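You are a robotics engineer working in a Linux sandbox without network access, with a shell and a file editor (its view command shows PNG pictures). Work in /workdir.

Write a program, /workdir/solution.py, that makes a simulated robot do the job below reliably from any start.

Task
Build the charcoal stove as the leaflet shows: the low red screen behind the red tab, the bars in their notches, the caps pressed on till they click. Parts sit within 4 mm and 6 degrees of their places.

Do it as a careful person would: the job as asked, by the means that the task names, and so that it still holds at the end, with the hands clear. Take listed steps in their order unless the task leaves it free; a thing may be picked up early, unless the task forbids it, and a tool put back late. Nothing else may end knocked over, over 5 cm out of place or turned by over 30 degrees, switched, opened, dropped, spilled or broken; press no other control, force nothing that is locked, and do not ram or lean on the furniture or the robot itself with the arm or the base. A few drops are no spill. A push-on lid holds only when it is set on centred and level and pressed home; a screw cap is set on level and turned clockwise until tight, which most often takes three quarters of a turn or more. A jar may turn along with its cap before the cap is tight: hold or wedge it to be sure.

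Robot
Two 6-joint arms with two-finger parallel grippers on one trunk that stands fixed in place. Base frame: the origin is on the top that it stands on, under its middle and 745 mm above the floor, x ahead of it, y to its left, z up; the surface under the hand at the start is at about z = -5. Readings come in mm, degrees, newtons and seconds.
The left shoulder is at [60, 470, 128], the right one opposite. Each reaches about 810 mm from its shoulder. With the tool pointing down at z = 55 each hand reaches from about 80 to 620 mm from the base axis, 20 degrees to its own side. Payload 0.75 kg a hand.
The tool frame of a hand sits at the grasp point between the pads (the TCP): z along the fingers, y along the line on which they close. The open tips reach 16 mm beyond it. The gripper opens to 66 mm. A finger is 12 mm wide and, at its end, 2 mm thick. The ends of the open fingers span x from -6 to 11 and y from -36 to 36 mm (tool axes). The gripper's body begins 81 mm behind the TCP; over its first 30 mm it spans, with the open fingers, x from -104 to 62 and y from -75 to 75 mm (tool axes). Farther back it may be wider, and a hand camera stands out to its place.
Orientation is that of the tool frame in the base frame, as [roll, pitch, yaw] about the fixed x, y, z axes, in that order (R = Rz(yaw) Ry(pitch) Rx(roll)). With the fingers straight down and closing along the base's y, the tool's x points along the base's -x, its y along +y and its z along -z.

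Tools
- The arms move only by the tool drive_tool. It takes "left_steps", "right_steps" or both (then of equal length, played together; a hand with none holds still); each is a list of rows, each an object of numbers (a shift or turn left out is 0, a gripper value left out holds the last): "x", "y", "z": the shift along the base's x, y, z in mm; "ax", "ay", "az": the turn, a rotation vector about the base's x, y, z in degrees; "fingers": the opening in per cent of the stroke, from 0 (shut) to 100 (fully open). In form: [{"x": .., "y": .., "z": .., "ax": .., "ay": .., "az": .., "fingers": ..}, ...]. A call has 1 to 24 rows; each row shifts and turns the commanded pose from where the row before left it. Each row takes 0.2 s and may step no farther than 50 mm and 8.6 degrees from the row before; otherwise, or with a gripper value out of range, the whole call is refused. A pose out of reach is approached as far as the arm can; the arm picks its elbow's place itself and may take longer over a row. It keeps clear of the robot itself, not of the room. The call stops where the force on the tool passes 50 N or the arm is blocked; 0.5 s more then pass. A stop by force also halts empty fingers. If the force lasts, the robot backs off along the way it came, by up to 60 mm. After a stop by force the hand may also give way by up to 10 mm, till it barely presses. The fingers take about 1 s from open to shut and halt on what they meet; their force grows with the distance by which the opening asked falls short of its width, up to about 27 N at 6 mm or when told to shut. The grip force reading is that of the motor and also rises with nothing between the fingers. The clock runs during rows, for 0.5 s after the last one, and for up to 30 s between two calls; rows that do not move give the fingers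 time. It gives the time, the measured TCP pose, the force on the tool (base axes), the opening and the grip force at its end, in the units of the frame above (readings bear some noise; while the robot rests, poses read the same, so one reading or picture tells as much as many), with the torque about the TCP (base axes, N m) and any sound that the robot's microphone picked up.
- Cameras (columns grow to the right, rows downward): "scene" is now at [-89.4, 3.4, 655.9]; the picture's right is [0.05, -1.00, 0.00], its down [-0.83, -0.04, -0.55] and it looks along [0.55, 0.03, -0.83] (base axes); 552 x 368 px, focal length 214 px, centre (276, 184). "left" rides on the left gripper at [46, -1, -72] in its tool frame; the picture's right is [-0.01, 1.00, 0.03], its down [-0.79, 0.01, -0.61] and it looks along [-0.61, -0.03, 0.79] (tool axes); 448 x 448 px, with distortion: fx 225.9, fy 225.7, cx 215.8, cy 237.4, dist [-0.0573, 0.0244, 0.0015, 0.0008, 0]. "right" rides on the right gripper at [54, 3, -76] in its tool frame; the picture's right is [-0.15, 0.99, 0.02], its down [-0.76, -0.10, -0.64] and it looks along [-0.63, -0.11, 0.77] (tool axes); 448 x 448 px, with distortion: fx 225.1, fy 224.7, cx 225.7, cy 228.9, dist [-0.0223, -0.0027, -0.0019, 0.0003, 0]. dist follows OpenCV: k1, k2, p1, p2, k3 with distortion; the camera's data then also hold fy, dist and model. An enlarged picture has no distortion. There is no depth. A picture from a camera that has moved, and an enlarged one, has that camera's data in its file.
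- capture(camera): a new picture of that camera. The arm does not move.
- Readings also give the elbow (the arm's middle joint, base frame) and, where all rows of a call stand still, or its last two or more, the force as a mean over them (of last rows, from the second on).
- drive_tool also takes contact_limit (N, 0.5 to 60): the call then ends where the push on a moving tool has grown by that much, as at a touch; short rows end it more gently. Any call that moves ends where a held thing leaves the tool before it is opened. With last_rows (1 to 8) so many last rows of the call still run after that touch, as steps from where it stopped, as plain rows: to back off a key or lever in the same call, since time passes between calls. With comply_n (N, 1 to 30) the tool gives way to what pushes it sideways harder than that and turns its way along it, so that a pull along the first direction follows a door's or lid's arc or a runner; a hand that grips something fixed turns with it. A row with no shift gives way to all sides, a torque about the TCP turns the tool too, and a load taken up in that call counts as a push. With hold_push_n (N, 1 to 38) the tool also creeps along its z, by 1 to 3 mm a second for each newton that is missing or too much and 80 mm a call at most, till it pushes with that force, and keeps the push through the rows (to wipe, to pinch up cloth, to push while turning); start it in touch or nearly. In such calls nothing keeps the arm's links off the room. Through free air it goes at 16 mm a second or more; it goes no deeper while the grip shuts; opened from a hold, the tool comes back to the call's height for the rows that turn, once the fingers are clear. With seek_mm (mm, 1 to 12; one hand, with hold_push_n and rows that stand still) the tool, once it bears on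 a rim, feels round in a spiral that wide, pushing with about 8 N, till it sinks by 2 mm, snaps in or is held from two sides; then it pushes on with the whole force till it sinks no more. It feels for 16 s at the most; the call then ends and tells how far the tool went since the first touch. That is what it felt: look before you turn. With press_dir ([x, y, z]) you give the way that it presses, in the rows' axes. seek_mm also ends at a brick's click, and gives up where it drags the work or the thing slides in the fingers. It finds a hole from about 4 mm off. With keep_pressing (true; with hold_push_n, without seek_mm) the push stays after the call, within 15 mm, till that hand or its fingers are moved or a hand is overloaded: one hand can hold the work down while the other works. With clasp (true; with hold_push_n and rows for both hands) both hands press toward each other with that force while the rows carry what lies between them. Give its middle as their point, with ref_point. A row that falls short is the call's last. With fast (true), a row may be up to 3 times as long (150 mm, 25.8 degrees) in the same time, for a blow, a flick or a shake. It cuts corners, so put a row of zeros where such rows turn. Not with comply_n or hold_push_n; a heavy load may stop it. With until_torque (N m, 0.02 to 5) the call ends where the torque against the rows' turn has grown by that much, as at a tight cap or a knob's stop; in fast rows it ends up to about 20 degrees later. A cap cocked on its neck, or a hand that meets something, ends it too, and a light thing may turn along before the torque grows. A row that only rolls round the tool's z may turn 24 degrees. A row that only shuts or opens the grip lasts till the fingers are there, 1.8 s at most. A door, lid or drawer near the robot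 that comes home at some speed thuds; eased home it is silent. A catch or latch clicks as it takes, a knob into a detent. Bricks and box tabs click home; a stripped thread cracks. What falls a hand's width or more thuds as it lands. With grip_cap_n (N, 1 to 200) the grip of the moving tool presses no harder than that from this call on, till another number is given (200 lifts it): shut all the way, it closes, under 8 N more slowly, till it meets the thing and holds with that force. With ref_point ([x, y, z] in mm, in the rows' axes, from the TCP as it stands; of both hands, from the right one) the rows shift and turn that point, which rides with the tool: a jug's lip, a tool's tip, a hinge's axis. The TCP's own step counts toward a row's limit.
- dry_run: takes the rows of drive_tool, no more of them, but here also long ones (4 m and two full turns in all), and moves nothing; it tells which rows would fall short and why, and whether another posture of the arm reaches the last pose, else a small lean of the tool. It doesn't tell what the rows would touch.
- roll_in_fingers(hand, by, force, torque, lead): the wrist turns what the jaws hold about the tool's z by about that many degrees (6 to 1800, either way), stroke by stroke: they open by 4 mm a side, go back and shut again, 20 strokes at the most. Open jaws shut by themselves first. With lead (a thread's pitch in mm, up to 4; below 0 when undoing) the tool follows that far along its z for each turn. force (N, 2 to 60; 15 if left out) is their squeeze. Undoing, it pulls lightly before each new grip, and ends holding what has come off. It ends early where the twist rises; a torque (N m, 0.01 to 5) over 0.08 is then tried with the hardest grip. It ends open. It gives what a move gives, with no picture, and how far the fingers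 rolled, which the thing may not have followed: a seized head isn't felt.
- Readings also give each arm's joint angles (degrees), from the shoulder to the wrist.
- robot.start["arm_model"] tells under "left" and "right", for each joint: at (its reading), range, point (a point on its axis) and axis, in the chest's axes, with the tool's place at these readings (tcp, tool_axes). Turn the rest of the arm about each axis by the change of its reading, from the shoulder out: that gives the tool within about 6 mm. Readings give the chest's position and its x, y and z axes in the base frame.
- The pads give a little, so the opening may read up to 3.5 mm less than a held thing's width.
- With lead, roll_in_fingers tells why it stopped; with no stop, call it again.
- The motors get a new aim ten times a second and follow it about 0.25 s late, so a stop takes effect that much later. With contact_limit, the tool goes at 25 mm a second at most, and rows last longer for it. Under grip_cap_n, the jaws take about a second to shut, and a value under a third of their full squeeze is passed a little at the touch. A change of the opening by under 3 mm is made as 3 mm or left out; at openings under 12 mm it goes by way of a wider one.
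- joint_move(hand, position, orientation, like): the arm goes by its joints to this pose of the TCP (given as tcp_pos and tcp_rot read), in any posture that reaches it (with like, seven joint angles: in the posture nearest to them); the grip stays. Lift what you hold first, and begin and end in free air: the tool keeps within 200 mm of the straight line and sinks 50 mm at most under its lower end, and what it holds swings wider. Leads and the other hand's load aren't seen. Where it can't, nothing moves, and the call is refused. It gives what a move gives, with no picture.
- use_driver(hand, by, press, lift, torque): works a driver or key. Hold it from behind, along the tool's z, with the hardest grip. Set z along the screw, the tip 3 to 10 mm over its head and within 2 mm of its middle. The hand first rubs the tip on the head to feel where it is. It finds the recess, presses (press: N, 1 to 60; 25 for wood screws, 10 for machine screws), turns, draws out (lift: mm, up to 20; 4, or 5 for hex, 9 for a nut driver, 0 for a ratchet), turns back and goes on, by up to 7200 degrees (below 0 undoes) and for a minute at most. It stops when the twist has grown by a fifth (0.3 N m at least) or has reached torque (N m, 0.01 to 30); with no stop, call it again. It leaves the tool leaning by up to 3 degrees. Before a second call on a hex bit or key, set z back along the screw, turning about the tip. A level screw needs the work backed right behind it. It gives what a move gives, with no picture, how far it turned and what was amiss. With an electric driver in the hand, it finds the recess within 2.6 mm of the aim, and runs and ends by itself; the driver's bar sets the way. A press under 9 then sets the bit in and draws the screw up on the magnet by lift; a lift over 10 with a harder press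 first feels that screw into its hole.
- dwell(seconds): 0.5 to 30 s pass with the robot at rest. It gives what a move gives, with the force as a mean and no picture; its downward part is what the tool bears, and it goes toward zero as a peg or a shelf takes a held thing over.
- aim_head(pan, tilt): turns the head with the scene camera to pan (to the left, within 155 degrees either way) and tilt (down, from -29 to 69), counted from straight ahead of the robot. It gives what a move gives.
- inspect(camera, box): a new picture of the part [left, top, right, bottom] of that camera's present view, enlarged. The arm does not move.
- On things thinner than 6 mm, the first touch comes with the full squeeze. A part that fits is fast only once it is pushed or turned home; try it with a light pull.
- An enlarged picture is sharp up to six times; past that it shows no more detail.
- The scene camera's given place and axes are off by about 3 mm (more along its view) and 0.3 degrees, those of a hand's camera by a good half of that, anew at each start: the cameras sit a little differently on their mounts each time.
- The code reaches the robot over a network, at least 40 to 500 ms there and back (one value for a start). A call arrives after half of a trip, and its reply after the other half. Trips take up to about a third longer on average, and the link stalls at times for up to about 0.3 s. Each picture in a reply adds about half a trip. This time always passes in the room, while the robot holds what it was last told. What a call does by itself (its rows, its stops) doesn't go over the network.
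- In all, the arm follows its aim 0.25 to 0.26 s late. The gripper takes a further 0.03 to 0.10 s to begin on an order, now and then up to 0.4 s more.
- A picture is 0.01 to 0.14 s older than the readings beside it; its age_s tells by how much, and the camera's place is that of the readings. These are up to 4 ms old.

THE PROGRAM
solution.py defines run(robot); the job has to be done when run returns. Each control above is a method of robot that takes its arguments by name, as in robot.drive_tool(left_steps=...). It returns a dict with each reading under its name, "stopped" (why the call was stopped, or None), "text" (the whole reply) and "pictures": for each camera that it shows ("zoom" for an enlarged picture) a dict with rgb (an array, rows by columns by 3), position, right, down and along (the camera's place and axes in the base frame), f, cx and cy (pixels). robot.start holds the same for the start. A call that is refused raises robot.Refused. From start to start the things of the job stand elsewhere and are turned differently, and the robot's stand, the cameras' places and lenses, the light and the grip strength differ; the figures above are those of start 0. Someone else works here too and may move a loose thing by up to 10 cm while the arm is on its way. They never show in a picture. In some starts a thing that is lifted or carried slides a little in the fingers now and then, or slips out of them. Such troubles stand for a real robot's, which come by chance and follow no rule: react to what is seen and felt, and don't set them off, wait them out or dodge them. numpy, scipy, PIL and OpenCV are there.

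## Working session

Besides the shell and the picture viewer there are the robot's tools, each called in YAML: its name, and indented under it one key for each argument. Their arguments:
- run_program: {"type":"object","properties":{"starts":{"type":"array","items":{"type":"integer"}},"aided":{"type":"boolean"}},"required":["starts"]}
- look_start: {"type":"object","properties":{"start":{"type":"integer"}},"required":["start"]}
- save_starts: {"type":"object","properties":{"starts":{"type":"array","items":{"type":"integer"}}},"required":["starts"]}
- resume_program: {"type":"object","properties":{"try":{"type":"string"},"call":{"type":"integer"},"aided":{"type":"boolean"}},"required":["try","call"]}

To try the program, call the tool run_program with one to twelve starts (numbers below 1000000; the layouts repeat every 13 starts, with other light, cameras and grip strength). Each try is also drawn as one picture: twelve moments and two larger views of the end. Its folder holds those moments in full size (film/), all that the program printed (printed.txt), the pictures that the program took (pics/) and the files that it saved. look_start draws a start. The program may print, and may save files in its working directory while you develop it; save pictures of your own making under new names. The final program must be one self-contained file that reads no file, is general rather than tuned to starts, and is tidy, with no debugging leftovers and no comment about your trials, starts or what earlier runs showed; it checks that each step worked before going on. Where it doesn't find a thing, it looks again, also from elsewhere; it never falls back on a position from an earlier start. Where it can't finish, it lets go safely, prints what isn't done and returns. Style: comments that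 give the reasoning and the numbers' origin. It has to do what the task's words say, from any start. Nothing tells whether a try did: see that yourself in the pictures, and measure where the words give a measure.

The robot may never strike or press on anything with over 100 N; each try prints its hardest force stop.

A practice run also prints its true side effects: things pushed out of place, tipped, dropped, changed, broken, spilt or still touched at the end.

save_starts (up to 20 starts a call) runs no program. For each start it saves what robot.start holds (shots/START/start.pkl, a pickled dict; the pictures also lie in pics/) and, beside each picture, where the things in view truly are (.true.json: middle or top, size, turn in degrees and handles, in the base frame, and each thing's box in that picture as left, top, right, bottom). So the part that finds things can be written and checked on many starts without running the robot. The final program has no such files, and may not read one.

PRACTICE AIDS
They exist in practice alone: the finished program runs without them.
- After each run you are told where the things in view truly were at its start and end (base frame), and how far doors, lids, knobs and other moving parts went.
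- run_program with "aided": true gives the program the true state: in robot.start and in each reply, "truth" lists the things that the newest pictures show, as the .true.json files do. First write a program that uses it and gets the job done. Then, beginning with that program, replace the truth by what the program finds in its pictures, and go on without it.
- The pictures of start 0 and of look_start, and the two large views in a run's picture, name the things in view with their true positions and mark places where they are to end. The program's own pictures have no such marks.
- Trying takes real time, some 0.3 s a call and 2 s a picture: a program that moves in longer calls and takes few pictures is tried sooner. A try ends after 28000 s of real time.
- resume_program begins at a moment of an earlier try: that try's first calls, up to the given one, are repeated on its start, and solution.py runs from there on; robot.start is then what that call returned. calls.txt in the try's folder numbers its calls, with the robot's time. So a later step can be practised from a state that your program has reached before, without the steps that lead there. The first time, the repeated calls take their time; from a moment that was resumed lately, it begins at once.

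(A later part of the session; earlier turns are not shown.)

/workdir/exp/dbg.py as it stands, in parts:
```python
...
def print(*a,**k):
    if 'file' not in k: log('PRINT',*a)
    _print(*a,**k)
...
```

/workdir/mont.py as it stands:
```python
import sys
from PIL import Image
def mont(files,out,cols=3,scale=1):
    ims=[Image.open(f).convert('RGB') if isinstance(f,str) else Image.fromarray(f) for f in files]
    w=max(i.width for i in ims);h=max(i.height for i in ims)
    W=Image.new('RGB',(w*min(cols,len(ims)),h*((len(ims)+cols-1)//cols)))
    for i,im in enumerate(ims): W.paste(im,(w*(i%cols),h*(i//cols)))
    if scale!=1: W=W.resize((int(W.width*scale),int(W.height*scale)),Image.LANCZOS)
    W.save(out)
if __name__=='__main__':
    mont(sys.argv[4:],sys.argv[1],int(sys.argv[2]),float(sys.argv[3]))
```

run_program:
  starts: [70,71,72,73,74,75,76,77,78,79,80,81]

```text
start 70: the program ran to its end; ended at 1384 s after 888 calls; force stops 0; side effects: none; picture: runs/029_start70/film.png
truly, at the start (base frame, mm): coal grate middle [67.0, 190.0, 18.0], turned -96.0 degrees; coal grate middle [179.0, 331.0, 18.0], turned 90.0 degrees; low screen middle [457.0, 431.0, 36.0], turned 89.0 degrees; notched screen middle [494.0, 430.0, 58.0], turned -91.0 degrees; notched screen middle [534.0, 429.0, 58.0], turned -91.0 degrees; tall screen middle [574.0, 428.0, 58.0], turned -91.0 degrees; grooved post middle [511.0, -82.0, 73.0], turned 102.0 degrees; grooved post middle [524.0, -142.0, 73.0], turned 102.0 degrees; grooved post middle [536.0, -203.0, 73.0], turned 102.0 degrees; grooved post middle [549.0, -264.0, 73.0], turned 102.0 degrees; pot bar middle [300.0, -196.0, 23.0], turned 106.0 degrees; pot bar middle [340.0, -196.0, 23.0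], turned 101.0 degrees; pot bar middle [390.0, -208.0, 23.0], turned 97.0 degrees; post cap middle [434.0, -103.0, 17.0], turned 70.0 degrees; post cap middle [425.0, -140.0, 17.0], turned 102.0 degrees; post cap middle [442.0, -229.0, 17.0], turned 63.0 degrees
truly, at the end (base frame, mm): coal grate middle [374.0, 56.0, 36.0], turned -85.0 degrees; coal grate middle [368.0, 138.0, 36.0], turned 95.0 degrees; low screen middle [271.0, 88.0, 64.0], turned 95.0 degrees; notched screen middle [379.0, -2.0, 86.0], turned -175.0 degrees; notched screen middle [362.0, 197.0, 86.0], turned -175.0 degrees; tall screen middle [471.0, 106.0, 86.0], turned -85.0 degrees; grooved post middle [280.0, -12.0, 81.0], turned -175.0 degrees; grooved post middle [479.0, 6.0, 81.0], turned 95.0 degrees; grooved post middle [263.0, 187.0, 81.0], turned -175.0 degrees; grooved post middle [462.0, 205.0, 81.0], turned 95.0 degrees; pot bar middle [420.0, 101.0, 130.0], turned 95.0 degrees; pot bar middle [371.0, 96.0, 130.0], turned 95.0 degrees; pot bar middle [320.0, 93.0, 130.0], turned 95.0 degrees; post cap middle [479.0, 6.0, 144.0], turned 34.0 degrees; post cap middle [263.0, 187.0, 144.0], turned 156.0 degrees; post cap middle [462.0, 205.0, 144.0], turned -71.0 degrees
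Setback: stopped in row 19 (right hand): the held thing left the tool; the commanded pose is now the measured one
Setback: the cap is not where it was
The stove is built.

start 71: the program ran to its end; ended at 1442 s after 825 calls; force stops 0; side effects: none; picture: runs/029_start71/film.png
truly, at the start (base frame, mm): coal grate middle [321.0, 417.0, 12.0], turned -101.0 degrees; coal grate middle [333.0, 572.0, 12.0], turned 100.0 degrees; low screen middle [511.0, 494.0, 30.0], turned 79.0 degrees; notched screen middle [549.0, 486.0, 53.0], turned -101.0 degrees; notched screen middle [629.0, 470.0, 53.0], turned -101.0 degrees; tall screen middle [589.0, 478.0, 53.0], turned -101.0 degrees; grooved post middle [423.0, -47.0, 68.0], turned 82.0 degrees; grooved post middle [414.0, -110.0, 68.0], turned 82.0 degrees; grooved post middle [405.0, -173.0, 68.0], turned 82.0 degrees; grooved post middle [395.0, -236.0, 68.0], turned 82.0 degrees; pot bar middle [167.0, -107.0, 17.0], turned -98.0 degrees; pot bar middle [219.0, -93.0, 17.0], turned 79.0 degrees; pot bar middle [266.0, -105.0, 17.0], turned 84.0 degrees; post cap middle [348.0, -47.0, 10.0], turned -56.0 degrees; post cap middle [350.0, -97.0, 10.0], turned 152.0 degrees; post cap middle [333.0, -138.0, 10.0], turned 153.0 degrees
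truly, at the end (base frame, mm): coal grate middle [384.0, 203.0, 30.0], turned -97.0 degrees; coal grate middle [373.0, 119.0, 30.0], turned 83.0 degrees; low screen middle [277.0, 175.0, 59.0], turned -97.0 degrees; notched screen middle [366.0, 60.0, 82.0], turned -7.0 degrees; notched screen middle [392.0, 263.0, 82.0], turned -7.0 degrees; tall screen middle [480.0, 149.0, 82.0], turned 83.0 degrees; grooved post middle [264.0, 72.0, 76.0], turned 83.0 degrees; grooved post middle [467.0, 47.0, 76.0], turned -7.0 degrees; grooved post middle [290.0, 276.0, 76.0], turned 173.0 degrees; grooved post middle [493.0, 250.0, 76.0], turned 173.0 degrees; pot bar middle [430.0, 153.0, 126.0], turned -97.0 degrees; pot bar middle [379.0, 161.0, 126.0], turned 83.0 degrees; pot bar middle [328.0, 168.0, 126.0], turned 83.0 degrees; post cap middle [467.0, 47.0, 141.0], turned -114.0 degrees; post cap middle [493.0, 250.0, 141.0], turned 93.0 degrees; post cap middle [264.0, 72.0, 141.0], turned -154.0 degrees
Setback: the cap is not where it was
The stove is built.

start 72: the program ran to its end; ended at 1526 s after 852 calls; force stops 0; side effects: none; picture: runs/029_start72/film.png
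truly, at the start (base frame, mm): coal grate middle [13.0, 282.0, 10.0], turned -101.0 degrees; coal grate middle [229.0, 321.0, 10.0], turned -5.0 degrees; low screen middle [332.0, 487.0, 29.0], turned 72.0 degrees; notched screen middle [368.0, 475.0, 52.0], turned -108.0 degrees; notched screen middle [446.0, 449.0, 52.0], turned -108.0 degrees; tall screen middle [407.0, 462.0, 52.0], turned -108.0 degrees; grooved post middle [431.0, -114.0, 66.0], turned 5.0 degrees; grooved post middle [442.0, -176.0, 66.0], turned 100.0 degrees; grooved post middle [453.0, -239.0, 66.0], turned 105.0 degrees; grooved post middle [465.0, -301.0, 66.0], turned 100.0 degrees; pot bar middle [208.0, -251.0, 15.0], turned 100.0 degrees; pot bar middle [257.0, -254.0, 15.0], turned 100.0 degrees; pot bar middle [299.0, -235.0, 15.0], turned 100.0 degrees; post cap middle [363.0, -141.0, 9.0], turned 93.0 degrees; post cap middle [349.0, -196.0, 9.0], turned -152.0 degrees; post cap middle [353.0, -286.0, 9.0], turned -80.0 degrees
truly, at the end (base frame, mm): coal grate middle [305.0, 49.0, 29.0], turned 106.0 degrees; coal grate middle [283.0, 131.0, 29.0], turned 105.0 degrees; low screen middle [196.0, 64.0, 57.0], turned -75.0 degrees; notched screen middle [321.0, -8.0, 80.0], turned 15.0 degrees; notched screen middle [267.0, 189.0, 80.0], turned -164.0 degrees; tall screen middle [392.0, 118.0, 80.0], turned -75.0 degrees; grooved post middle [222.0, -35.0, 75.0], turned 105.0 degrees; grooved post middle [365.0, 216.0, 75.0], turned 105.0 degrees; grooved post middle [419.0, 19.0, 75.0], turned 105.0 degrees; grooved post middle [168.0, 162.0, 75.0], turned 15.0 degrees; pot bar middle [344.0, 105.0, 125.0], turned -75.0 degrees; pot bar middle [294.0, 91.0, 125.0],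 turned -74.0 degrees; pot bar middle [245.0, 78.0, 125.0], turned -74.0 degrees; post cap middle [365.0, 216.0, 139.0], turned -11.0 degrees; post cap middle [419.0, 19.0, 139.0], turned 122.0 degrees; post cap middle [168.0, 162.0, 139.0], turned -76.0 degrees
Setback: the cap is not where it was
The stove is built.

start 73: the program ran to its end; ended at 1584 s after 987 calls; force stops 0; side effects: none; picture: runs/029_start73/film.png
truly, at the start (base frame, mm): coal grate middle [310.0, 285.0, 18.0], turned -86.0 degrees; coal grate middle [279.0, 465.0, 18.0], turned -21.0 degrees; low screen middle [463.0, 395.0, 37.0], turned 106.0 degrees; notched screen middle [500.0, 406.0, 60.0], turned -74.0 degrees; notched screen middle [579.0, 429.0, 60.0], turned -74.0 degrees; tall screen middle [540.0, 418.0, 60.0], turned -74.0 degrees; grooved post middle [442.0, -118.0, 75.0], turned 92.0 degrees; grooved post middle [444.0, -182.0, 75.0], turned 92.0 degrees; grooved post middle [446.0, -246.0, 75.0], turned 176.0 degrees; grooved post middle [447.0, -310.0, 75.0], turned 96.0 degrees; pot bar middle [194.0, -244.0, 23.0], turned 96.0 degrees; pot bar middle [240.0, -230.0, 23.0], turned 97.0 degrees; pot bar middle [287.0, -234.0, 23.0], turned 97.0 degrees; post cap middle [380.0, -121.0, 17.0], turned 145.0 degrees; post cap middle [357.0, -160.0, 17.0], turned 103.0 degrees; post cap middle [358.0, -223.0, 17.0], turned 19.0 degrees
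truly, at the end (base frame, mm): coal grate middle [362.0, 56.0, 37.0], turned -88.0 degrees; coal grate middle [360.0, 143.0, 37.0], turned -88.0 degrees; low screen middle [257.0, 96.0, 66.0], turned 92.0 degrees; notched screen middle [357.0, 204.0, 89.0], turned 2.0 degrees; notched screen middle [364.0, -5.0, 89.0], turned 1.0 degrees; tall screen middle [465.0, 101.0, 89.0], turned -88.0 degrees; grooved post middle [260.0, -7.0, 83.0], turned 92.0 degrees; grooved post middle [254.0, 199.0, 83.0], turned -178.0 degrees; grooved post middle [467.0, -2.0, 83.0], turned 92.0 degrees; grooved post middle [461.0, 206.0, 83.0], turned 1.0 degrees; pot bar middle [412.0, 100.0, 134.0], turned 92.0 degrees; pot bar middle [360.0, 100.0, 134.0], turned 92.0 degrees; pot bar middle [309.0, 98.0, 134.0], turned 92.0 degrees; post cap middle [467.0, -2.0, 149.0], turned 55.0 degrees; post cap middle [260.0, -7.0, 149.0], turned 123.0 degrees; post cap middle [254.0, 199.0, 149.0], turned -154.0 degrees
Setback: the cap is not where it was
Not done: back left cap (no click heard)

start 74: the program ran to its end; ended at 1351 s after 875 calls; force stops 0; side effects: none; picture: runs/029_start74/film.png
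truly, at the start (base frame, mm): coal grate middle [336.0, 225.0, 11.0], turned -99.0 degrees; coal grate middle [317.0, 418.0, 11.0], turned 5.0 degrees; low screen middle [468.0, 354.0, 29.0], turned 78.0 degrees; notched screen middle [506.0, 347.0, 52.0], turned -102.0 degrees; notched screen middle [586.0, 330.0, 52.0], turned -102.0 degrees; tall screen middle [546.0, 338.0, 52.0], turned -102.0 degrees; grooved post middle [462.0, -197.0, 67.0], turned 86.0 degrees; grooved post middle [458.0, -261.0, 67.0], turned 2.0 degrees; grooved post middle [455.0, -324.0, 67.0], turned 90.0 degrees; grooved post middle [451.0, -387.0, 67.0], turned 87.0 degrees; pot bar middle [224.0, -281.0, 16.0], turned 88.0 degrees; pot bar middle [275.0, -280.0, 16.0], turned 95.0 degrees; pot bar middle [311.0, -292.0, 16.0], turned 99.0 degrees; post cap middle [381.0, -198.0, 10.0], turned 176.0 degrees; post cap middle [394.0, -249.0, 10.0], turned -134.0 degrees; post cap middle [370.0, -313.0, 10.0], turned 174.0 degrees
truly, at the end (base frame, mm): coal grate middle [369.0, 64.0, 29.0], turned -90.0 degrees; coal grate middle [369.0, -21.0, 29.0], turned 90.0 degrees; low screen middle [268.0, 23.0, 58.0], turned 90.0 degrees; notched screen middle [369.0, -80.0, 81.0], turned 180.0 degrees; notched screen middle [370.0, 125.0, 81.0], turned 0.0 degrees; tall screen middle [471.0, 22.0, 81.0], turned -90.0 degrees; grooved post middle [266.0, -79.0, 76.0], turned 90.0 degrees; grooved post middle [473.0, 124.0, 76.0], turned 89.0 degrees; grooved post middle [268.0, 125.0, 76.0], turned 180.0 degrees; grooved post middle [471.0, -81.0, 76.0], turned 89.0 degrees; pot bar middle [421.0, 22.0, 126.0], turned -90.0 degrees; pot bar middle [318.0, 23.0, 126.0], turned 90.0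 degrees; pot bar middle [369.0, 22.0, 126.0], turned -91.0 degrees; post cap middle [471.0, -81.0, 140.0], turned -165.0 degrees; post cap middle [473.0, 124.0, 140.0], turned -55.0 degrees; post cap middle [268.0, 125.0, 140.0], turned -48.0 degrees
Setback: the cap is not where it was
Setback: stopped in row 7 (right hand): the held thing left the tool; the commanded pose is now the measured one
The stove is built.

start 75: the program ran to its end; ended at 1441 s after 906 calls; force stops 0; side effects: none; picture: runs/029_start75/film.png
truly, at the start (base frame, mm): coal grate middle [252.0, 383.0, 18.0], turned -116.0 degrees; coal grate middle [268.0, 533.0, 18.0], turned 165.0 degrees; low screen middle [442.0, 507.0, 35.0], turned -101.0 degrees; notched screen middle [553.0, 495.0, 56.0], turned -101.0 degrees; notched screen middle [515.0, 502.0, 56.0], turned -101.0 degrees; tall screen middle [478.0, 509.0, 56.0], turned -101.0 degrees; grooved post middle [470.0, -46.0, 70.0], turned 93.0 degrees; grooved post middle [473.0, -105.0, 70.0], turned -87.0 degrees; grooved post middle [476.0, -164.0, 70.0], turned 93.0 degrees; grooved post middle [480.0, -223.0, 70.0], turned 93.0 degrees; pot bar middle [253.0, -156.0, 22.0], turned 93.0 degrees; pot bar middle [290.0, -145.0, 22.0], turned 93.0 degrees; pot bar middle [337.0, -156.0, 22.0], turned 100.0 degrees; post cap middle [426.0, -66.0, 17.0], turned -54.0 degrees; post cap middle [386.0, -116.0, 17.0], turned -148.0 degrees; post cap middle [395.0, -185.0, 17.0], turned 138.0 degrees
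truly, at the end (base frame, mm): coal grate middle [372.0, 215.0, 35.0], turned -90.0 degrees; coal grate middle [372.0, 137.0, 35.0], turned 90.0 degrees; low screen middle [277.0, 176.0, 62.0], turned 90.0 degrees; notched screen middle [372.0, 80.0, 83.0], turned -180.0 degrees; notched screen middle [372.0, 272.0, 83.0], turned 0.0 degrees; tall screen middle [468.0, 175.0, 83.0], turned 90.0 degrees; grooved post middle [276.0, 80.0, 78.0], turned 180.0 degrees; grooved post middle [276.0, 271.0, 78.0], turned 0.0 degrees; grooved post middle [467.0, 79.0, 78.0], turned -90.0 degrees; grooved post middle [467.0, 271.0, 78.0], turned -90.0 degrees; pot bar middle [419.0, 176.0, 125.0], turned 90.0 degrees; pot bar middle [371.0, 176.0, 125.0], turned 90.0 degrees; pot bar middle [324.0, 176.0, 125.0], turned 90.0 degrees; post cap middle [276.0, 80.0, 138.0], turned -24.0 degrees; post cap middle [467.0, 271.0, 138.0], turned -50.0 degrees; post cap middle [467.0, 79.0, 138.0], turned -180.0 degrees
The stove is built.

start 76: the program ran to its end; ended at 1340 s after 844 calls; force stops 0; side effects: none; picture: runs/029_start76/film.png
truly, at the start (base frame, mm): coal grate middle [108.0, 200.0, 13.0], turned 1.0 degrees; coal grate middle [280.0, 338.0, 13.0], turned 111.0 degrees; low screen middle [472.0, 376.0, 32.0], turned 101.0 degrees; notched screen middle [510.0, 384.0, 55.0], turned -79.0 degrees; notched screen middle [550.0, 392.0, 55.0], turned -79.0 degrees; tall screen middle [591.0, 400.0, 55.0], turned -79.0 degrees; grooved post middle [448.0, -118.0, 70.0], turned 98.0 degrees; grooved post middle [456.0, -182.0, 70.0], turned 9.0 degrees; grooved post middle [465.0, -245.0, 70.0], turned -175.0 degrees; grooved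 post middle [474.0, -309.0, 70.0], turned 98.0 degrees; pot bar middle [231.0, -238.0, 19.0], turned 100.0 degrees; pot bar middle [260.0, -227.0, 19.0], turned 99.0 degrees; pot bar middle [318.0, -237.0, 19.0], turned 112.0 degrees; post cap middle [378.0, -119.0, 12.0], turned -128.0 degrees; post cap middle [360.0, -211.0, 12.0], turned 26.0 degrees; post cap middle [376.0, -255.0, 12.0], turned -51.0 degrees
truly, at the end (base frame, mm): coal grate middle [340.0, 130.0, 32.0], turned 91.0 degrees; coal grate middle [339.0, 43.0, 32.0], turned 91.0 degrees; low screen middle [236.0, 85.0, 61.0], turned 90.0 degrees; notched screen middle [339.0, 190.0, 84.0], turned 0.0 degrees; notched screen middle [340.0, -18.0, 84.0], turned 0.0 degrees; tall screen middle [443.0, 86.0, 84.0], turned -89.0 degrees; grooved post middle [237.0, -19.0, 79.0], turned -180.0 degrees; grooved post middle [235.0, 189.0, 79.0], turned -89.0 degrees; grooved post middle [444.0, -17.0, 79.0], turned -179.0 degrees; grooved post middle [442.0, 190.0, 79.0], turned -179.0 degrees; pot bar middle [288.0, 85.0, 129.0], turned -90.0 degrees; pot bar middle [339.0, 85.0, 129.0], turned 90.0 degrees; pot bar middle [391.0, 87.0, 129.0], turned 90.0 degrees; post cap middle [237.0, -19.0, 144.0], turned -77.0 degrees; post cap middle [442.0, 190.0, 144.0], turned -43.0 degrees; post cap middle [235.0, 189.0, 144.0], turned -140.0 degrees
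The stove is built.

start 77: the program ran to its end; ended at 1546 s after 894 calls; force stops 0; side effects: none; picture: runs/029_start77/film.png
truly, at the start (base frame, mm): coal grate middle [258.0, 300.0, 17.0], turned 73.0 degrees; coal grate middle [266.0, 456.0, 17.0], turned -152.0 degrees; low screen middle [431.0, 461.0, 34.0], turned -97.0 degrees; notched screen middle [466.0, 457.0, 55.0], turned -97.0 degrees; notched screen middle [503.0, 452.0, 55.0], turned -97.0 degrees; tall screen middle [540.0, 447.0, 55.0], turned -97.0 degrees; grooved post middle [436.0, -95.0, 69.0], turned -93.0 degrees; grooved post middle [433.0, -153.0, 69.0], turned 87.0 degrees; grooved post middle [429.0, -211.0, 69.0], turned 87.0 degrees; grooved post middle [426.0, -269.0, 69.0], turned 91.0 degrees; pot bar middle [208.0, -170.0, 22.0], turned 87.0 degrees; pot bar middle [256.0, -176.0, 22.0], turned 80.0 degrees; pot bar middle [299.0, -160.0, 22.0], turned -95.0 degrees; post cap middle [363.0, -91.0, 16.0], turned 59.0 degrees; post cap middle [377.0, -132.0, 16.0], turned -105.0 degrees; post cap middle [356.0, -193.0, 16.0], turned -47.0 degrees
truly, at the end (base frame, mm): coal grate middle [385.0, 55.0, 34.0], turned 83.0 degrees; coal grate middle [395.0, 131.0, 34.0], turned -97.0 degrees; low screen middle [298.0, 106.0, 60.0], turned 83.0 degrees; notched screen middle [402.0, 186.0, 81.0], turned 173.0 degrees; notched screen middle [378.0, 0.0, 81.0], turned -7.0 degrees; tall screen middle [483.0, 83.0, 81.0], turned -97.0 degrees; grooved post middle [472.0, -11.0, 76.0], turned -7.0 degrees; grooved post middle [285.0, 12.0, 76.0], turned 83.0 degrees; grooved post middle [309.0, 199.0, 76.0], turned 173.0 degrees; grooved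 post middle [495.0, 175.0, 76.0], turned 83.0 degrees; pot bar middle [437.0, 88.0, 122.0], turned 83.0 degrees; pot bar middle [390.0, 94.0, 122.0], turned 83.0 degrees; pot bar middle [343.0, 99.0, 122.0], turned -97.0 degrees; post cap middle [472.0, -11.0, 135.0], turned -38.0 degrees; post cap middle [285.0, 12.0, 135.0], turned -71.0 degrees; post cap middle [495.0, 175.0, 135.0], turned 28.0 degrees
Setback: the low screen does not sit right
The stove is built.

start 78: the program ran to its end; ended at 1487 s after 919 calls; force stops 0; side effects: none; picture: runs/029_start78/film.png
truly, at the start (base frame, mm): coal grate middle [310.0, 311.0, 15.0], turned 82.0 degrees; coal grate middle [321.0, 451.0, 15.0], turned 56.0 degrees; low screen middle [478.0, 376.0, 34.0], turned 86.0 degrees; notched screen middle [516.0, 374.0, 57.0], turned -94.0 degrees; notched screen middle [600.0, 367.0, 57.0], turned -94.0 degrees; tall screen middle [558.0, 370.0, 57.0], turned -94.0 degrees; grooved post middle [388.0, -165.0, 72.0], turned 81.0 degrees; grooved post middle [377.0, -229.0, 72.0], turned 81.0 degrees; grooved post middle [367.0, -293.0, 72.0], turned 81.0 degrees; grooved post middle [357.0, -357.0, 72.0], turned -6.0 degrees; pot bar middle [127.0, -221.0, 20.0], turned 81.0 degrees; pot bar middle [170.0, -224.0, 20.0], turned 76.0 degrees; pot bar middle [225.0, -231.0, 20.0], turned 80.0 degrees; post cap middle [313.0, -172.0, 14.0], turned -133.0 degrees; post cap middle [295.0, -235.0, 14.0], turned -114.0 degrees; post cap middle [297.0, -282.0, 14.0], turned 138.0 degrees
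truly, at the end (base frame, mm): coal grate middle [350.0, 41.0, 34.0], turned 88.0 degrees; coal grate middle [353.0, 127.0, 34.0], turned 88.0 degrees; low screen middle [247.0, 88.0, 63.0], turned 88.0 degrees; notched screen middle [348.0, -20.0, 87.0], turned -2.0 degrees; notched screen middle [356.0, 189.0, 87.0], turned 179.0 degrees; tall screen middle [455.0, 81.0, 87.0], turned -92.0 degrees; grooved post middle [460.0, 185.0, 81.0], turned 178.0 degrees; grooved post middle [244.0, -17.0, 81.0], turned 88.0 degrees; grooved post middle [251.0, 192.0, 81.0], turned -2.0 degrees; grooved post middle [452.0, -24.0, 81.0], turned -2.0 degrees; pot bar middle [352.0, 84.0, 132.0], turned -92.0 degrees; pot bar middle [300.0, 87.0, 132.0], turned -92.0 degrees; pot bar middle [404.0, 81.0, 132.0], turned 88.0 degrees; post cap middle [460.0, 185.0, 147.0], turned 135.0 degrees; post cap middle [452.0, -24.0, 147.0], turned 165.0 degrees; post cap middle [251.0, 192.0, 147.0], turned 26.0 degrees
Setback: the low screen does not sit right
The stove is built.

start 79: the program ran to its end; ended at 1313 s after 858 calls; force stops 0; side effects: none; picture: runs/029_start79/film.png
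truly, at the start (base frame, mm): coal grate middle [151.0, 332.0, 13.0], turned 96.0 degrees; coal grate middle [280.0, 465.0, 13.0], turned -96.0 degrees; low screen middle [433.0, 465.0, 31.0], turned 73.0 degrees; notched screen middle [547.0, 431.0, 54.0], turned -107.0 degrees; notched screen middle [508.0, 442.0, 54.0], turned -107.0 degrees; tall screen middle [469.0, 454.0, 54.0], turned -107.0 degrees; grooved post middle [377.0, -118.0, 69.0], turned 86.0 degrees; grooved post middle [373.0, -181.0, 69.0], turned 85.0 degrees; grooved post middle [369.0, -244.0, 69.0], turned 86.0 degrees; grooved post middle [365.0, -307.0, 69.0], turned 86.0 degrees; pot bar middle [130.0, -197.0, 18.0], turned 86.0 degrees; pot bar middle [176.0, -200.0, 18.0], turned 96.0 degrees; pot bar middle [235.0, -197.0, 18.0], turned 90.0 degrees; post cap middle [268.0, -139.0, 12.0], turned 48.0 degrees; post cap middle [299.0, -194.0, 12.0], turned 38.0 degrees; post cap middle [277.0, -243.0, 12.0], turned 47.0 degrees
truly, at the end (base frame, mm): coal grate middle [353.0, 140.0, 31.0], turned 93.0 degrees; coal grate middle [356.0, 56.0, 31.0], turned -87.0 degrees; low screen middle [252.0, 93.0, 60.0], turned -87.0 degrees; notched screen middle [349.0, 201.0, 83.0], turned -177.0 degrees; notched screen middle [361.0, -3.0, 83.0], turned 3.0 degrees; tall screen middle [457.0, 105.0, 83.0], turned -87.0 degrees; grooved post middle [461.0, 3.0, 77.0], turned -177.0 degrees; grooved post middle [451.0, 206.0, 77.0], turned -177.0 degrees; grooved post middle [248.0, 195.0, 77.0], turned -177.0 degrees; grooved post middle [259.0, -8.0, 77.0], turned 93.0 degrees; pot bar middle [406.0, 101.0, 127.0], turned 93.0 degrees; pot bar middle [355.0, 100.0, 127.0], turned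 93.0 degrees; pot bar middle [304.0, 97.0, 127.0], turned -87.0 degrees; post cap middle [461.0, 3.0, 141.0], turned 120.0 degrees; post cap middle [248.0, 195.0, 141.0], turned 51.0 degrees; post cap middle [259.0, -8.0, 141.0], turned 73.0 degrees
Setback: the bar is not where it was
The stove is built.

start 80: the program ran to its end; ended at 1167 s after 794 calls; force stops 0; side effects: none; picture: runs/029_start80/film.png
truly, at the start (base frame, mm): coal grate middle [275.0, 460.0, 15.0], turned 91.0 degrees; coal grate middle [221.0, 632.0, 15.0], turned -77.0 degrees; low screen middle [427.0, 553.0, 34.0], turned 112.0 degrees; notched screen middle [464.0, 567.0, 58.0], turned -68.0 degrees; notched screen middle [503.0, 583.0, 58.0], turned -68.0 degrees; tall screen middle [542.0, 599.0, 58.0], turned -68.0 degrees; grooved post middle [505.0, 46.0, 73.0], turned 178.0 degrees; grooved post middle [505.0, -19.0, 73.0], turned -84.0 degrees; grooved post middle [505.0, -85.0, 73.0], turned 90.0 degrees; grooved post middle [506.0, -150.0, 73.0], turned 90.0 degrees; pot bar middle [253.0, -37.0, 20.0], turned 90.0 degrees; pot bar middle [296.0, -42.0, 20.0], turned 99.0 degrees; pot bar middle [364.0, -28.0, 20.0], turned 96.0 degrees; post cap middle [435.0, 34.0, 14.0], turned -47.0 degrees; post cap middle [440.0, -31.0, 14.0], turned 167.0 degrees; post cap middle [409.0, -87.0, 14.0], turned 130.0 degrees
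truly, at the end (base frame, mm): coal grate middle [364.0, 291.0, 34.0], turned 91.0 degrees; coal grate middle [366.0, 202.0, 34.0], turned -89.0 degrees; low screen middle [260.0, 245.0, 64.0], turned 91.0 degrees; notched screen middle [364.0, 354.0, 88.0], turned -179.0 degrees; notched screen middle [366.0, 142.0, 88.0], turned 1.0 degrees; tall screen middle [471.0, 250.0, 88.0], turned -89.0 degrees; grooved post middle [472.0, 143.0, 82.0], turned 91.0 degrees; grooved post middle [261.0, 140.0, 82.0], turned 1.0 degrees; grooved post middle [258.0, 351.0, 82.0], turned -179.0 degrees; grooved post middle [469.0, 355.0, 82.0], turned -179.0 degrees; pot bar middle [418.0, 247.0, 134.0], turned 91.0 degrees; pot bar middle [365.0, 246.0, 134.0], turned 91.0 degrees; pot bar middle [312.0, 246.0, 134.0], turned 91.0 degrees; post cap middle [469.0, 355.0, 149.0], turned -75.0 degrees; post cap middle [261.0, 140.0, 149.0], turned 158.0 degrees; post cap middle [258.0, 351.0, 149.0], turned -165.0 degrees
Setback: stopped in row 3 (left hand): the held thing left the tool; the commanded pose is now the measured one
The stove is built.

start 81: the program ran to its end; ended at 1526 s after 896 calls; force stops 0; side effects: none; picture: runs/029_start81/film.png
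truly, at the start (base frame, mm): coal grate middle [278.0, 310.0, 14.0], turned 100.0 degrees; coal grate middle [253.0, 511.0, 14.0], turned -13.0 degrees; low screen middle [447.0, 458.0, 32.0], turned 90.0 degrees; notched screen middle [567.0, 457.0, 55.0], turned -90.0 degrees; notched screen middle [485.0, 458.0, 55.0], turned -90.0 degrees; tall screen middle [526.0, 457.0, 55.0], turned -90.0 degrees; grooved post middle [482.0, -81.0, 70.0], turned -173.0 degrees; grooved post middle [488.0, -144.0, 70.0], turned -85.0 degrees; grooved post middle [494.0, -207.0, 70.0], turned 0.0 degrees; grooved post middle [500.0, -270.0, 70.0], turned 96.0 degrees; pot bar middle [248.0, -173.0, 19.0], turned 102.0 degrees; pot bar middle [299.0, -205.0, 19.0], turned 103.0 degrees; pot bar middle [346.0, -180.0, 19.0], turned 92.0 degrees; post cap middle [413.0, -77.0, 13.0], turned -43.0 degrees; post cap middle [414.0, -144.0, 13.0], turned -141.0 degrees; post cap middle [417.0, -230.0, 13.0], turned -54.0 degrees
truly, at the end (base frame, mm): coal grate middle [354.0, 153.0, 32.0], turned 91.0 degrees; coal grate middle [356.0, 68.0, 32.0], turned -88.0 degrees; low screen middle [253.0, 109.0, 61.0], turned -88.0 degrees; notched screen middle [352.0, 214.0, 84.0], turned -178.0 degrees; notched screen middle [358.0, 8.0, 84.0], turned 2.0 degrees; tall screen middle [458.0, 115.0, 84.0], turned -88.0 degrees; grooved post middle [255.0, 6.0, 78.0], turned -88.0 degrees; grooved post middle [249.0, 211.0, 78.0], turned 2.0 degrees; grooved post middle [460.0, 12.0, 78.0], turned -88.0 degrees; grooved post middle [454.0, 217.0, 78.0], turned -178.0 degrees; pot bar middle [355.0, 111.0, 129.0], turned 92.0 degrees; pot bar middle [406.0, 113.0, 129.0], turned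 92.0 degrees; pot bar middle [304.0, 110.0, 129.0], turned 92.0 degrees; post cap middle [460.0, 12.0, 143.0], turned -73.0 degrees; post cap middle [255.0, 6.0, 143.0], turned -130.0 degrees; post cap middle [454.0, 217.0, 143.0], turned -2.0 degrees
The stove is built.
```

```bash
cd /workdir; ls runs/029_start73; head -5 runs/029_start73/calls.txt; grep -n "heard\|snap\|pop" runs/029_start73/calls.txt | head; tail -150 runs/029_start73/calls.txt | cut -c1-100 | awk '{printf "%s | ", $0} END {print ""}' | cut -c1-5000; ls runs/029_start73/pics | tail -50 | tr '\n' ' '
```

```text
calls.txt
film
film.png
pics
printed.txt
solution.py
1 1.2 s aim_head
2 1.3 s capture
3 6.7 s drive_tool
4 7.7 s drive_tool
5 12.8 s drive_tool
838 1404.5 s inspect | 839 1404.8 s inspect | 840 1406.6 s drive_tool | 841 1408.2 s drive_tool | 842 1410.0 s drive_tool | 843 1412.0 s drive_tool | 844 1412.1 s inspect | 845 1412.3 s inspect | 846 1412.5 s inspect | 847 1414.4 s drive_tool | 848 1416.4 s drive_tool | 849 1418.1 s drive_tool | 850 1418.2 s inspect | 851 1418.4 s inspect | 852 1418.6 s inspect | 853 1424.8 s drive_tool | 854 1427.8 s drive_tool | 855 1430.1 s drive_tool | 856 1435.7 s drive_tool | 857 1438.1 s drive_tool | 858 1438.2 s inspect | 859 1439.8 s drive_tool | 860 1441.2 s drive_tool | 861 1442.6 s drive_tool | 862 1444.1 s drive_tool | 863 1445.5 s drive_tool | 864 1450.5 s drive_tool | 865 1450.6 s inspect | 866 1450.8 s inspect | 867 1451.0 s inspect | 868 1452.9 s drive_tool | 869 1454.9 s drive_tool | 870 1456.0 s drive_tool | 871 1458.0 s drive_tool | 872 1459.7 s drive_tool | 873 1459.8 s inspect | 874 1460.0 s inspect | 875 1460.2 s inspect | 876 1465.9 s drive_tool | 877 1469.6 s drive_tool | 878 1471.4 s drive_tool | 879 1471.5 s inspect | 880 1471.8 s inspect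 | 881 1472.0 s inspect | 882 1472.3 s inspect | 883 1472.5 s inspect | 884 1472.8 s inspect | 885 1473.0 s inspect | 886 1473.3 s inspect | 887 1473.5 s inspect | 888 1473.8 s inspect | 889 1474.1 s inspect | 890 1474.3 s inspect | 891 1474.5 s inspect | 892 1474.8 s inspect | 893 1475.0 s inspect | 894 1475.3 s inspect | 895 1475.5 s inspect | 896 1475.7 s inspect | 897 1475.9 s inspect | 898 1476.2 s inspect | 899 1485.5 s drive_tool | 900 1485.7 s inspect | 901 1485.9 s inspect | 902 1486.0 s inspect | 903 1487.9 s drive_tool | 904 1489.3 s drive_tool | 905 1490.8 s drive_tool | 906 1492.4 s drive_tool | 907 1494.0 s drive_tool | 908 1495.7 s drive_tool | 909 1497.3 s drive_tool | 910 1498.9 s drive_tool | 911 1500.5 s drive_tool | 912 1502.2 s drive_tool | 913 1503.8 s drive_tool | 914 1505.6 s drive_tool | 915 1507.3 s drive_tool | 916 1508.9 s drive_tool | 917 1510.5 s drive_tool | 918 1512.2 s drive_tool | 919 1513.6 s drive_tool | 920 1518.9 s drive_tool | 921 1521.4 s drive_tool | 922 1521.5 s inspect | 923 1521.7 s inspect | 924 1522.0 s inspect | 925 1522.2 s inspect | 926 1522.5 s inspect | 927 1522.7 s inspect | 928 1522.9 s inspect | 929 1523.2 s inspect | 930 1523.4 s inspect | 931 1523.7 s inspect | 932 1523.9 s inspect | 933 1524.1 s inspect | 934 1524.4 s inspect | 935 1524.6 s inspect | 936 1524.8 s inspect | 937 1525.1 s inspect | 938 1525.3 s inspect | 939 1525.5 s inspect | 940 1525.8 s inspect | 941 1526.0 s inspect | 942 1535.8 s drive_tool | 943 1539.1 s drive_tool | 944 1539.2 s inspect | 945 1539.4 s inspect | 946 1539.6 s inspect | 947 1541.6 s drive_tool | 948 1543.0 s drive_tool | 949 1544.9 s drive_tool | 950 1546.3 s drive_tool | 951 1548.0 s drive_tool | 952 1549.6 s drive_tool | 953 1551.2 s drive_tool | 954 1552.8 s drive_tool | 955 1554.5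 s drive_tool | 956 1556.1 s drive_tool | 957 1557.8 s drive_tool | 958 1559.4 s drive_tool | 959 1561.0 s drive_tool | 960 1562.6 s drive_tool | 961 1564.3 s drive_tool | 962 1565.9 s drive_tool | 963 1567.5 s drive_tool | 964 1569.0 s drive_tool | 965 1574.5 s drive_tool | 966 1577.5 s drive_tool | 967 1579.6 s drive_tool | 968 1579.7 s inspect | 969 1579.9 s inspect | 970 1580.1 s inspect | 971 1580.4 s inspect | 972 1580.6 s inspect | 973 1580.8 s inspect | 974 1581.1 s inspect | 975 1581.3 s inspect | 976 1581.5 s inspect | 977 1581.8 s inspect | 978 1582.0 s inspect | 979 1582.2 s inspect | 980 1582.4 s inspect | 981 1582.7 s inspect | 982 1582.9 s inspect | 983 1583.2 s inspect | 984 1583.3 s inspect | 985 1583.6 s inspect | 986 1583.8 s inspect | 987 1584.0 s inspect | 
954_zoom.json 954_zoom.png 955_zoom.json 955_zoom.png 956_zoom.json 956_zoom.png 957_zoom.json 957_zoom.png 959_zoom.json 959_zoom.png 960_zoom.json 960_zoom.png 961_zoom.json 961_zoom.png 982_zoom.json 982_zoom.png 983_zoom.json 983_zoom.png 984_zoom.json 984_zoom.png 985_zoom.json 985_zoom.png 986_zoom.json 986_zoom.png 987_zoom.json 987_zoom.png 988_zoom.json 988_zoom.png 989_zoom.json 989_zoom.png 990_zoom.json 990_zoom.png 991_zoom.json 991_zoom.png 992_zoom.json 992_zoom.png 993_zoom.json 993_zoom.png 994_zoom.json 994_zoom.png 995_zoom.json 995_zoom.png 996_zoom.json 996_zoom.png 997_zoom.json 997_zoom.png 998_zoom.json 998_zoom.png 999_zoom.json 999_zoom.png 
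```

View /workdir/runs/029_start73/film.png

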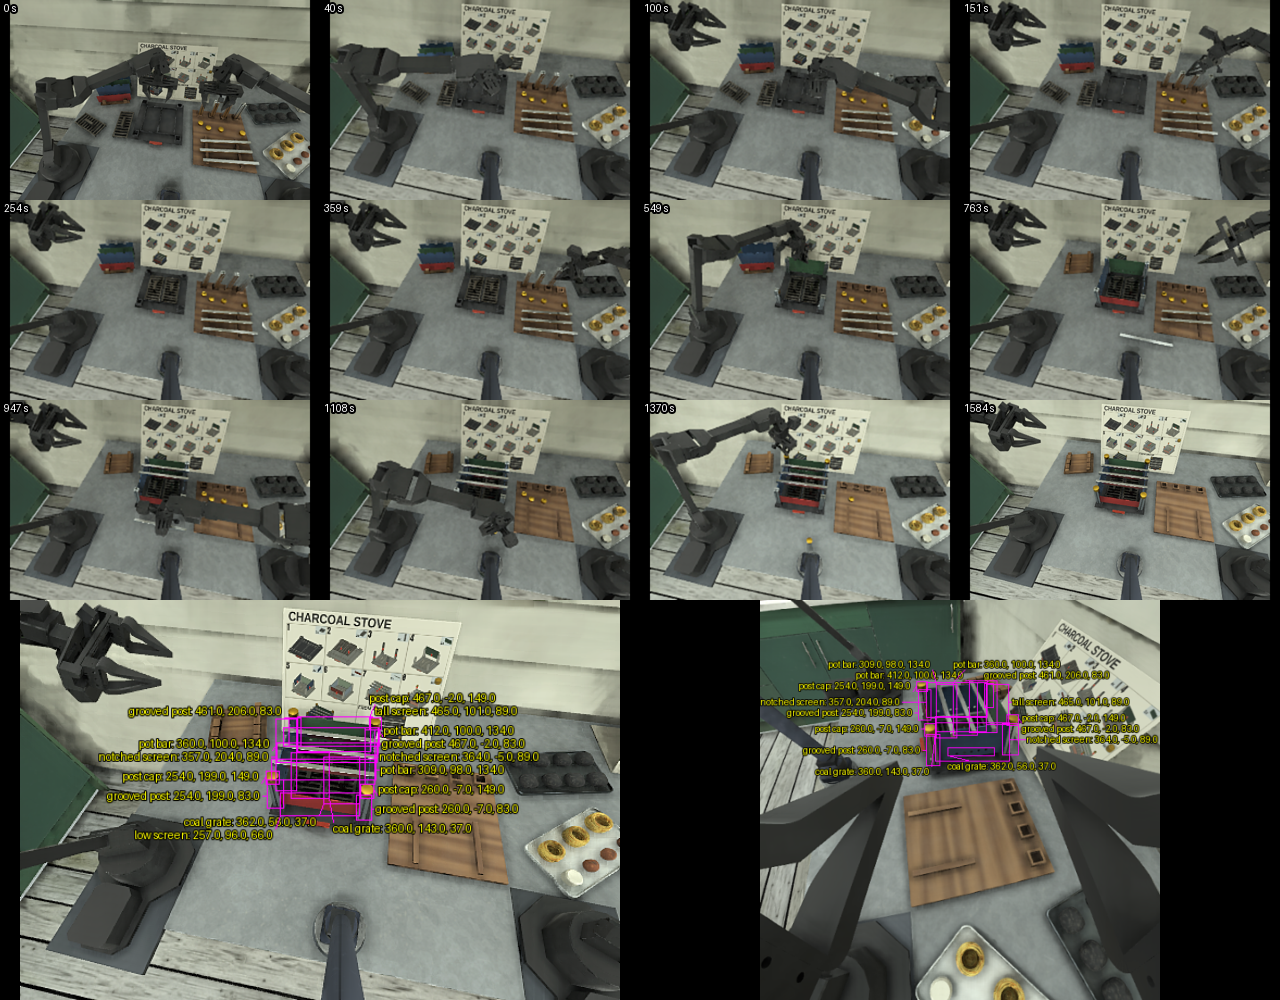

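```bash
cd /workdir && awk '{printf "%s%s", (NR%20==1? "\n" NR " " $2 " ":""), ($4=="inspect"?"i":"D")}' runs/029_start73/calls.txt | tail -24; echo; ls runs/029_start73/pics | grep png | sed 's/_zoom.png//' | sort -n | tail -130 | tr '\n' ' '; cat runs/029_start73/pics/999_zoom.json
```

```text
521 860.0 DDDiiiDDDDDiDDDDDDii
541 900.7 iDDiiiDDDiiiDDDDDiDD
561 937.4 DDDDDiiiDiiiDDDDDDii
581 962.9 iDDDDDiDDDDDDiiiDDii
601 1003.2 iDDDDDDiiiDDDDDiDDDD
621 1057.1 DDiiiDDDiiiDDDDDDDiD
641 1105.3 DDDDDDiiiDDDDiiiDDDi
661 1131.3 iiDiiiDDDDDDDDDDDDDD
681 1165.8 DDDDDiDDDDDDDiiiDDDD
701 1202.7 DDDiiiDDiDDDDDDDiiiD
721 1249.3 iiiDDDiiiDDDDDDDiDDD
741 1300.9 DDDiiiiiiiiiiiiiiiii
761 1308.7 iiiiiiiiiiiiiiiiiiii
781 1325.0 iiiiiiiiiiiiiiiiiiiD
801 1343.0 DiiiiDDiiiDDDDDDDDDD
821 1373.3 DDDDDDDiDDDDDDDDiiiD
841 1408.2 DDDiiiDDDiiiDDDDDiDD
861 1442.6 DDDDiiiDDDDDiiiDDDii
881 1472.0 iiiiiiiiiiiiiiiiiiDi
901 1485.9 iiDDDDDDDDDDDDDDDDDD
921 1521.4 Diiiiiiiiiiiiiiiiiii
941 1526.0 iDDiiiDDDDDDDDDDDDDD
961 1564.3 DDDDDDDiiiiiiiiiiiii
981 1582.7 iiiiiii
817 818 819 820 821 822 823 824 825 826 827 828 829 830 831 832 833 834 835 836 837 838 839 840 841 842 843 844 845 846 847 848 849 850 851 852 853 854 855 856 859 860 861 862 865 866 867 886 895 896 897 902 903 904 908 909 910 916 924 925 926 932 933 934 938 939 940 941 942 943 944 945 946 947 948 949 950 951 952 953 954 955 956 957 959 960 961 982 983 984 985 986 987 988 989 990 991 992 993 994 995 996 997 998 999 1000 1001 1004 1005 1006 1028 1029 1030 1031 1032 1033 1034 1035 1036 1037 1038 1039 1040 1041 1042 1043 1044 1045 1046 1047 {"position": [261.3, -411.1, 454.5], "right": [0.9788, -0.2049, 0.0069], "down": [-0.1713, -0.8354, -0.5223], "along": [0.1127, 0.51, -0.8527], "f": 489.8, "cx": 346.3, "cy": 287.0, "age_s": 0.021}
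```

```bash
cd /workdir && P=runs/029_start73/pics; python3 mont.py /tmp/a.png 3 0.62 $P/1004_zoom.png $P/1005_zoom.png $P/1006_zoom.png $P/908_zoom.png $P/909_zoom.png $P/910_zoom.png
```

```text
(no output)
```

View /tmp/a.png

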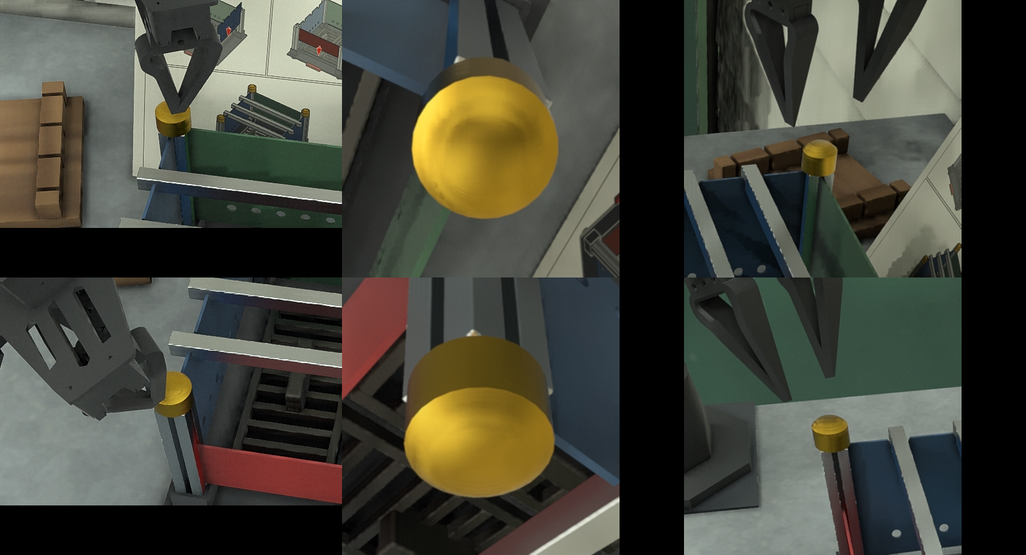

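```bash
cd /workdir && cat > exp/seq.py <<'EOF'
import sys,glob,re
d='/workdir/runs/'+sys.argv[1]
calls=[l.split() for l in open(d+'/calls.txt')]
pics=sorted(int(re.findall(r'(\d+)_zoom.png',p)[0]) for p in glob.glob(d+'/pics/*_zoom.png'))
out=[];k=0;i=0
while i<len(calls):
    j=i
    while j<len(calls) and calls[j][3]==calls[i][3]: j+=1
    if calls[i][3]=='inspect':
        out.append((i+1,f'i{j-i}@{pics[k] if k<len(pics) else None}')); k+=j-i
    else: out.append((i+1,f'D{j-i}'))
    i=j
a,b=(int(sys.argv[2]),int(sys.argv[3])) if len(sys.argv)>2 else (0,9999)
print(' '.join(s for n,s in out if a<=n<=b))
EOF
python3 exp/seq.py 029_start77 380 640; echo; python3 exp/seq.py 029_start78 380 640
```

```text
i3@426 D3 i3@432 D1 i3@436 D1 i3@441 D1 i3@445 D3 i3@451 D2 i1@456 D7 i3@464 D3 i3@471 D1 i3@475 D1 i3@479 D1 i3@483 D3 i3@489 D5 i23@497 D2 i1@523 D6 i3@531 D1 i3@535 D6 i3@544 D5 i1@552 D7 i3@561 D2 i3@566 D3 i3@572 D5 i1@581 D6 i3@588 D3 i3@594 D5 i1@602 D6 i3@610 D2 i3@615 D3 i3@621 D5 i1@629 D6 i3@637 D1 i3@641 D6 i3@650 D5 i1@658 D7 i3@667 D2 i3@672 D3 i3@678 D5 i1@686 D6 i3@694

i3@426 D3 i1@433 D8 i3@442 D2 i3@447 D1 i3@451 D1 i3@456 D1 i3@460 D3 i3@466 D2 i1@471 D6 i3@478 D2 i3@484 D1 i3@488 D1 i3@492 D1 i3@496 D3 i3@502 D5 i23@510 D2 i1@536 D6 i3@543 D4 i3@550 D1 i3@554 D1 i3@558 D1 i3@563 D3 i3@569 D5 i1@577 D7 i3@586 D1 i3@590 D6 i3@599 D5 i1@607 D8 i3@617 D4 i3@624 D3 i3@630 D5 i1@639 D7 i3@647 D2 i3@652 D3 i3@658 D3 i1@664 D7 i3@673 D5 i3@681 D5 i3@689 D3 i1@695
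```

```bash
cd /workdir && P=runs/029_start77/pics; Q=runs/029_start78/pics; python3 mont.py /tmp/a.png 3 0.6 $P/483_zoom.png $P/484_zoom.png $P/485_zoom.png $P/489_zoom.png $P/490_zoom.png $P/491_zoom.png $Q/496_zoom.png $Q/497_zoom.png $Q/498_zoom.png $Q/502_zoom.png $Q/503_zoom.png $Q/504_zoom.png
```

```text
(no output)
```

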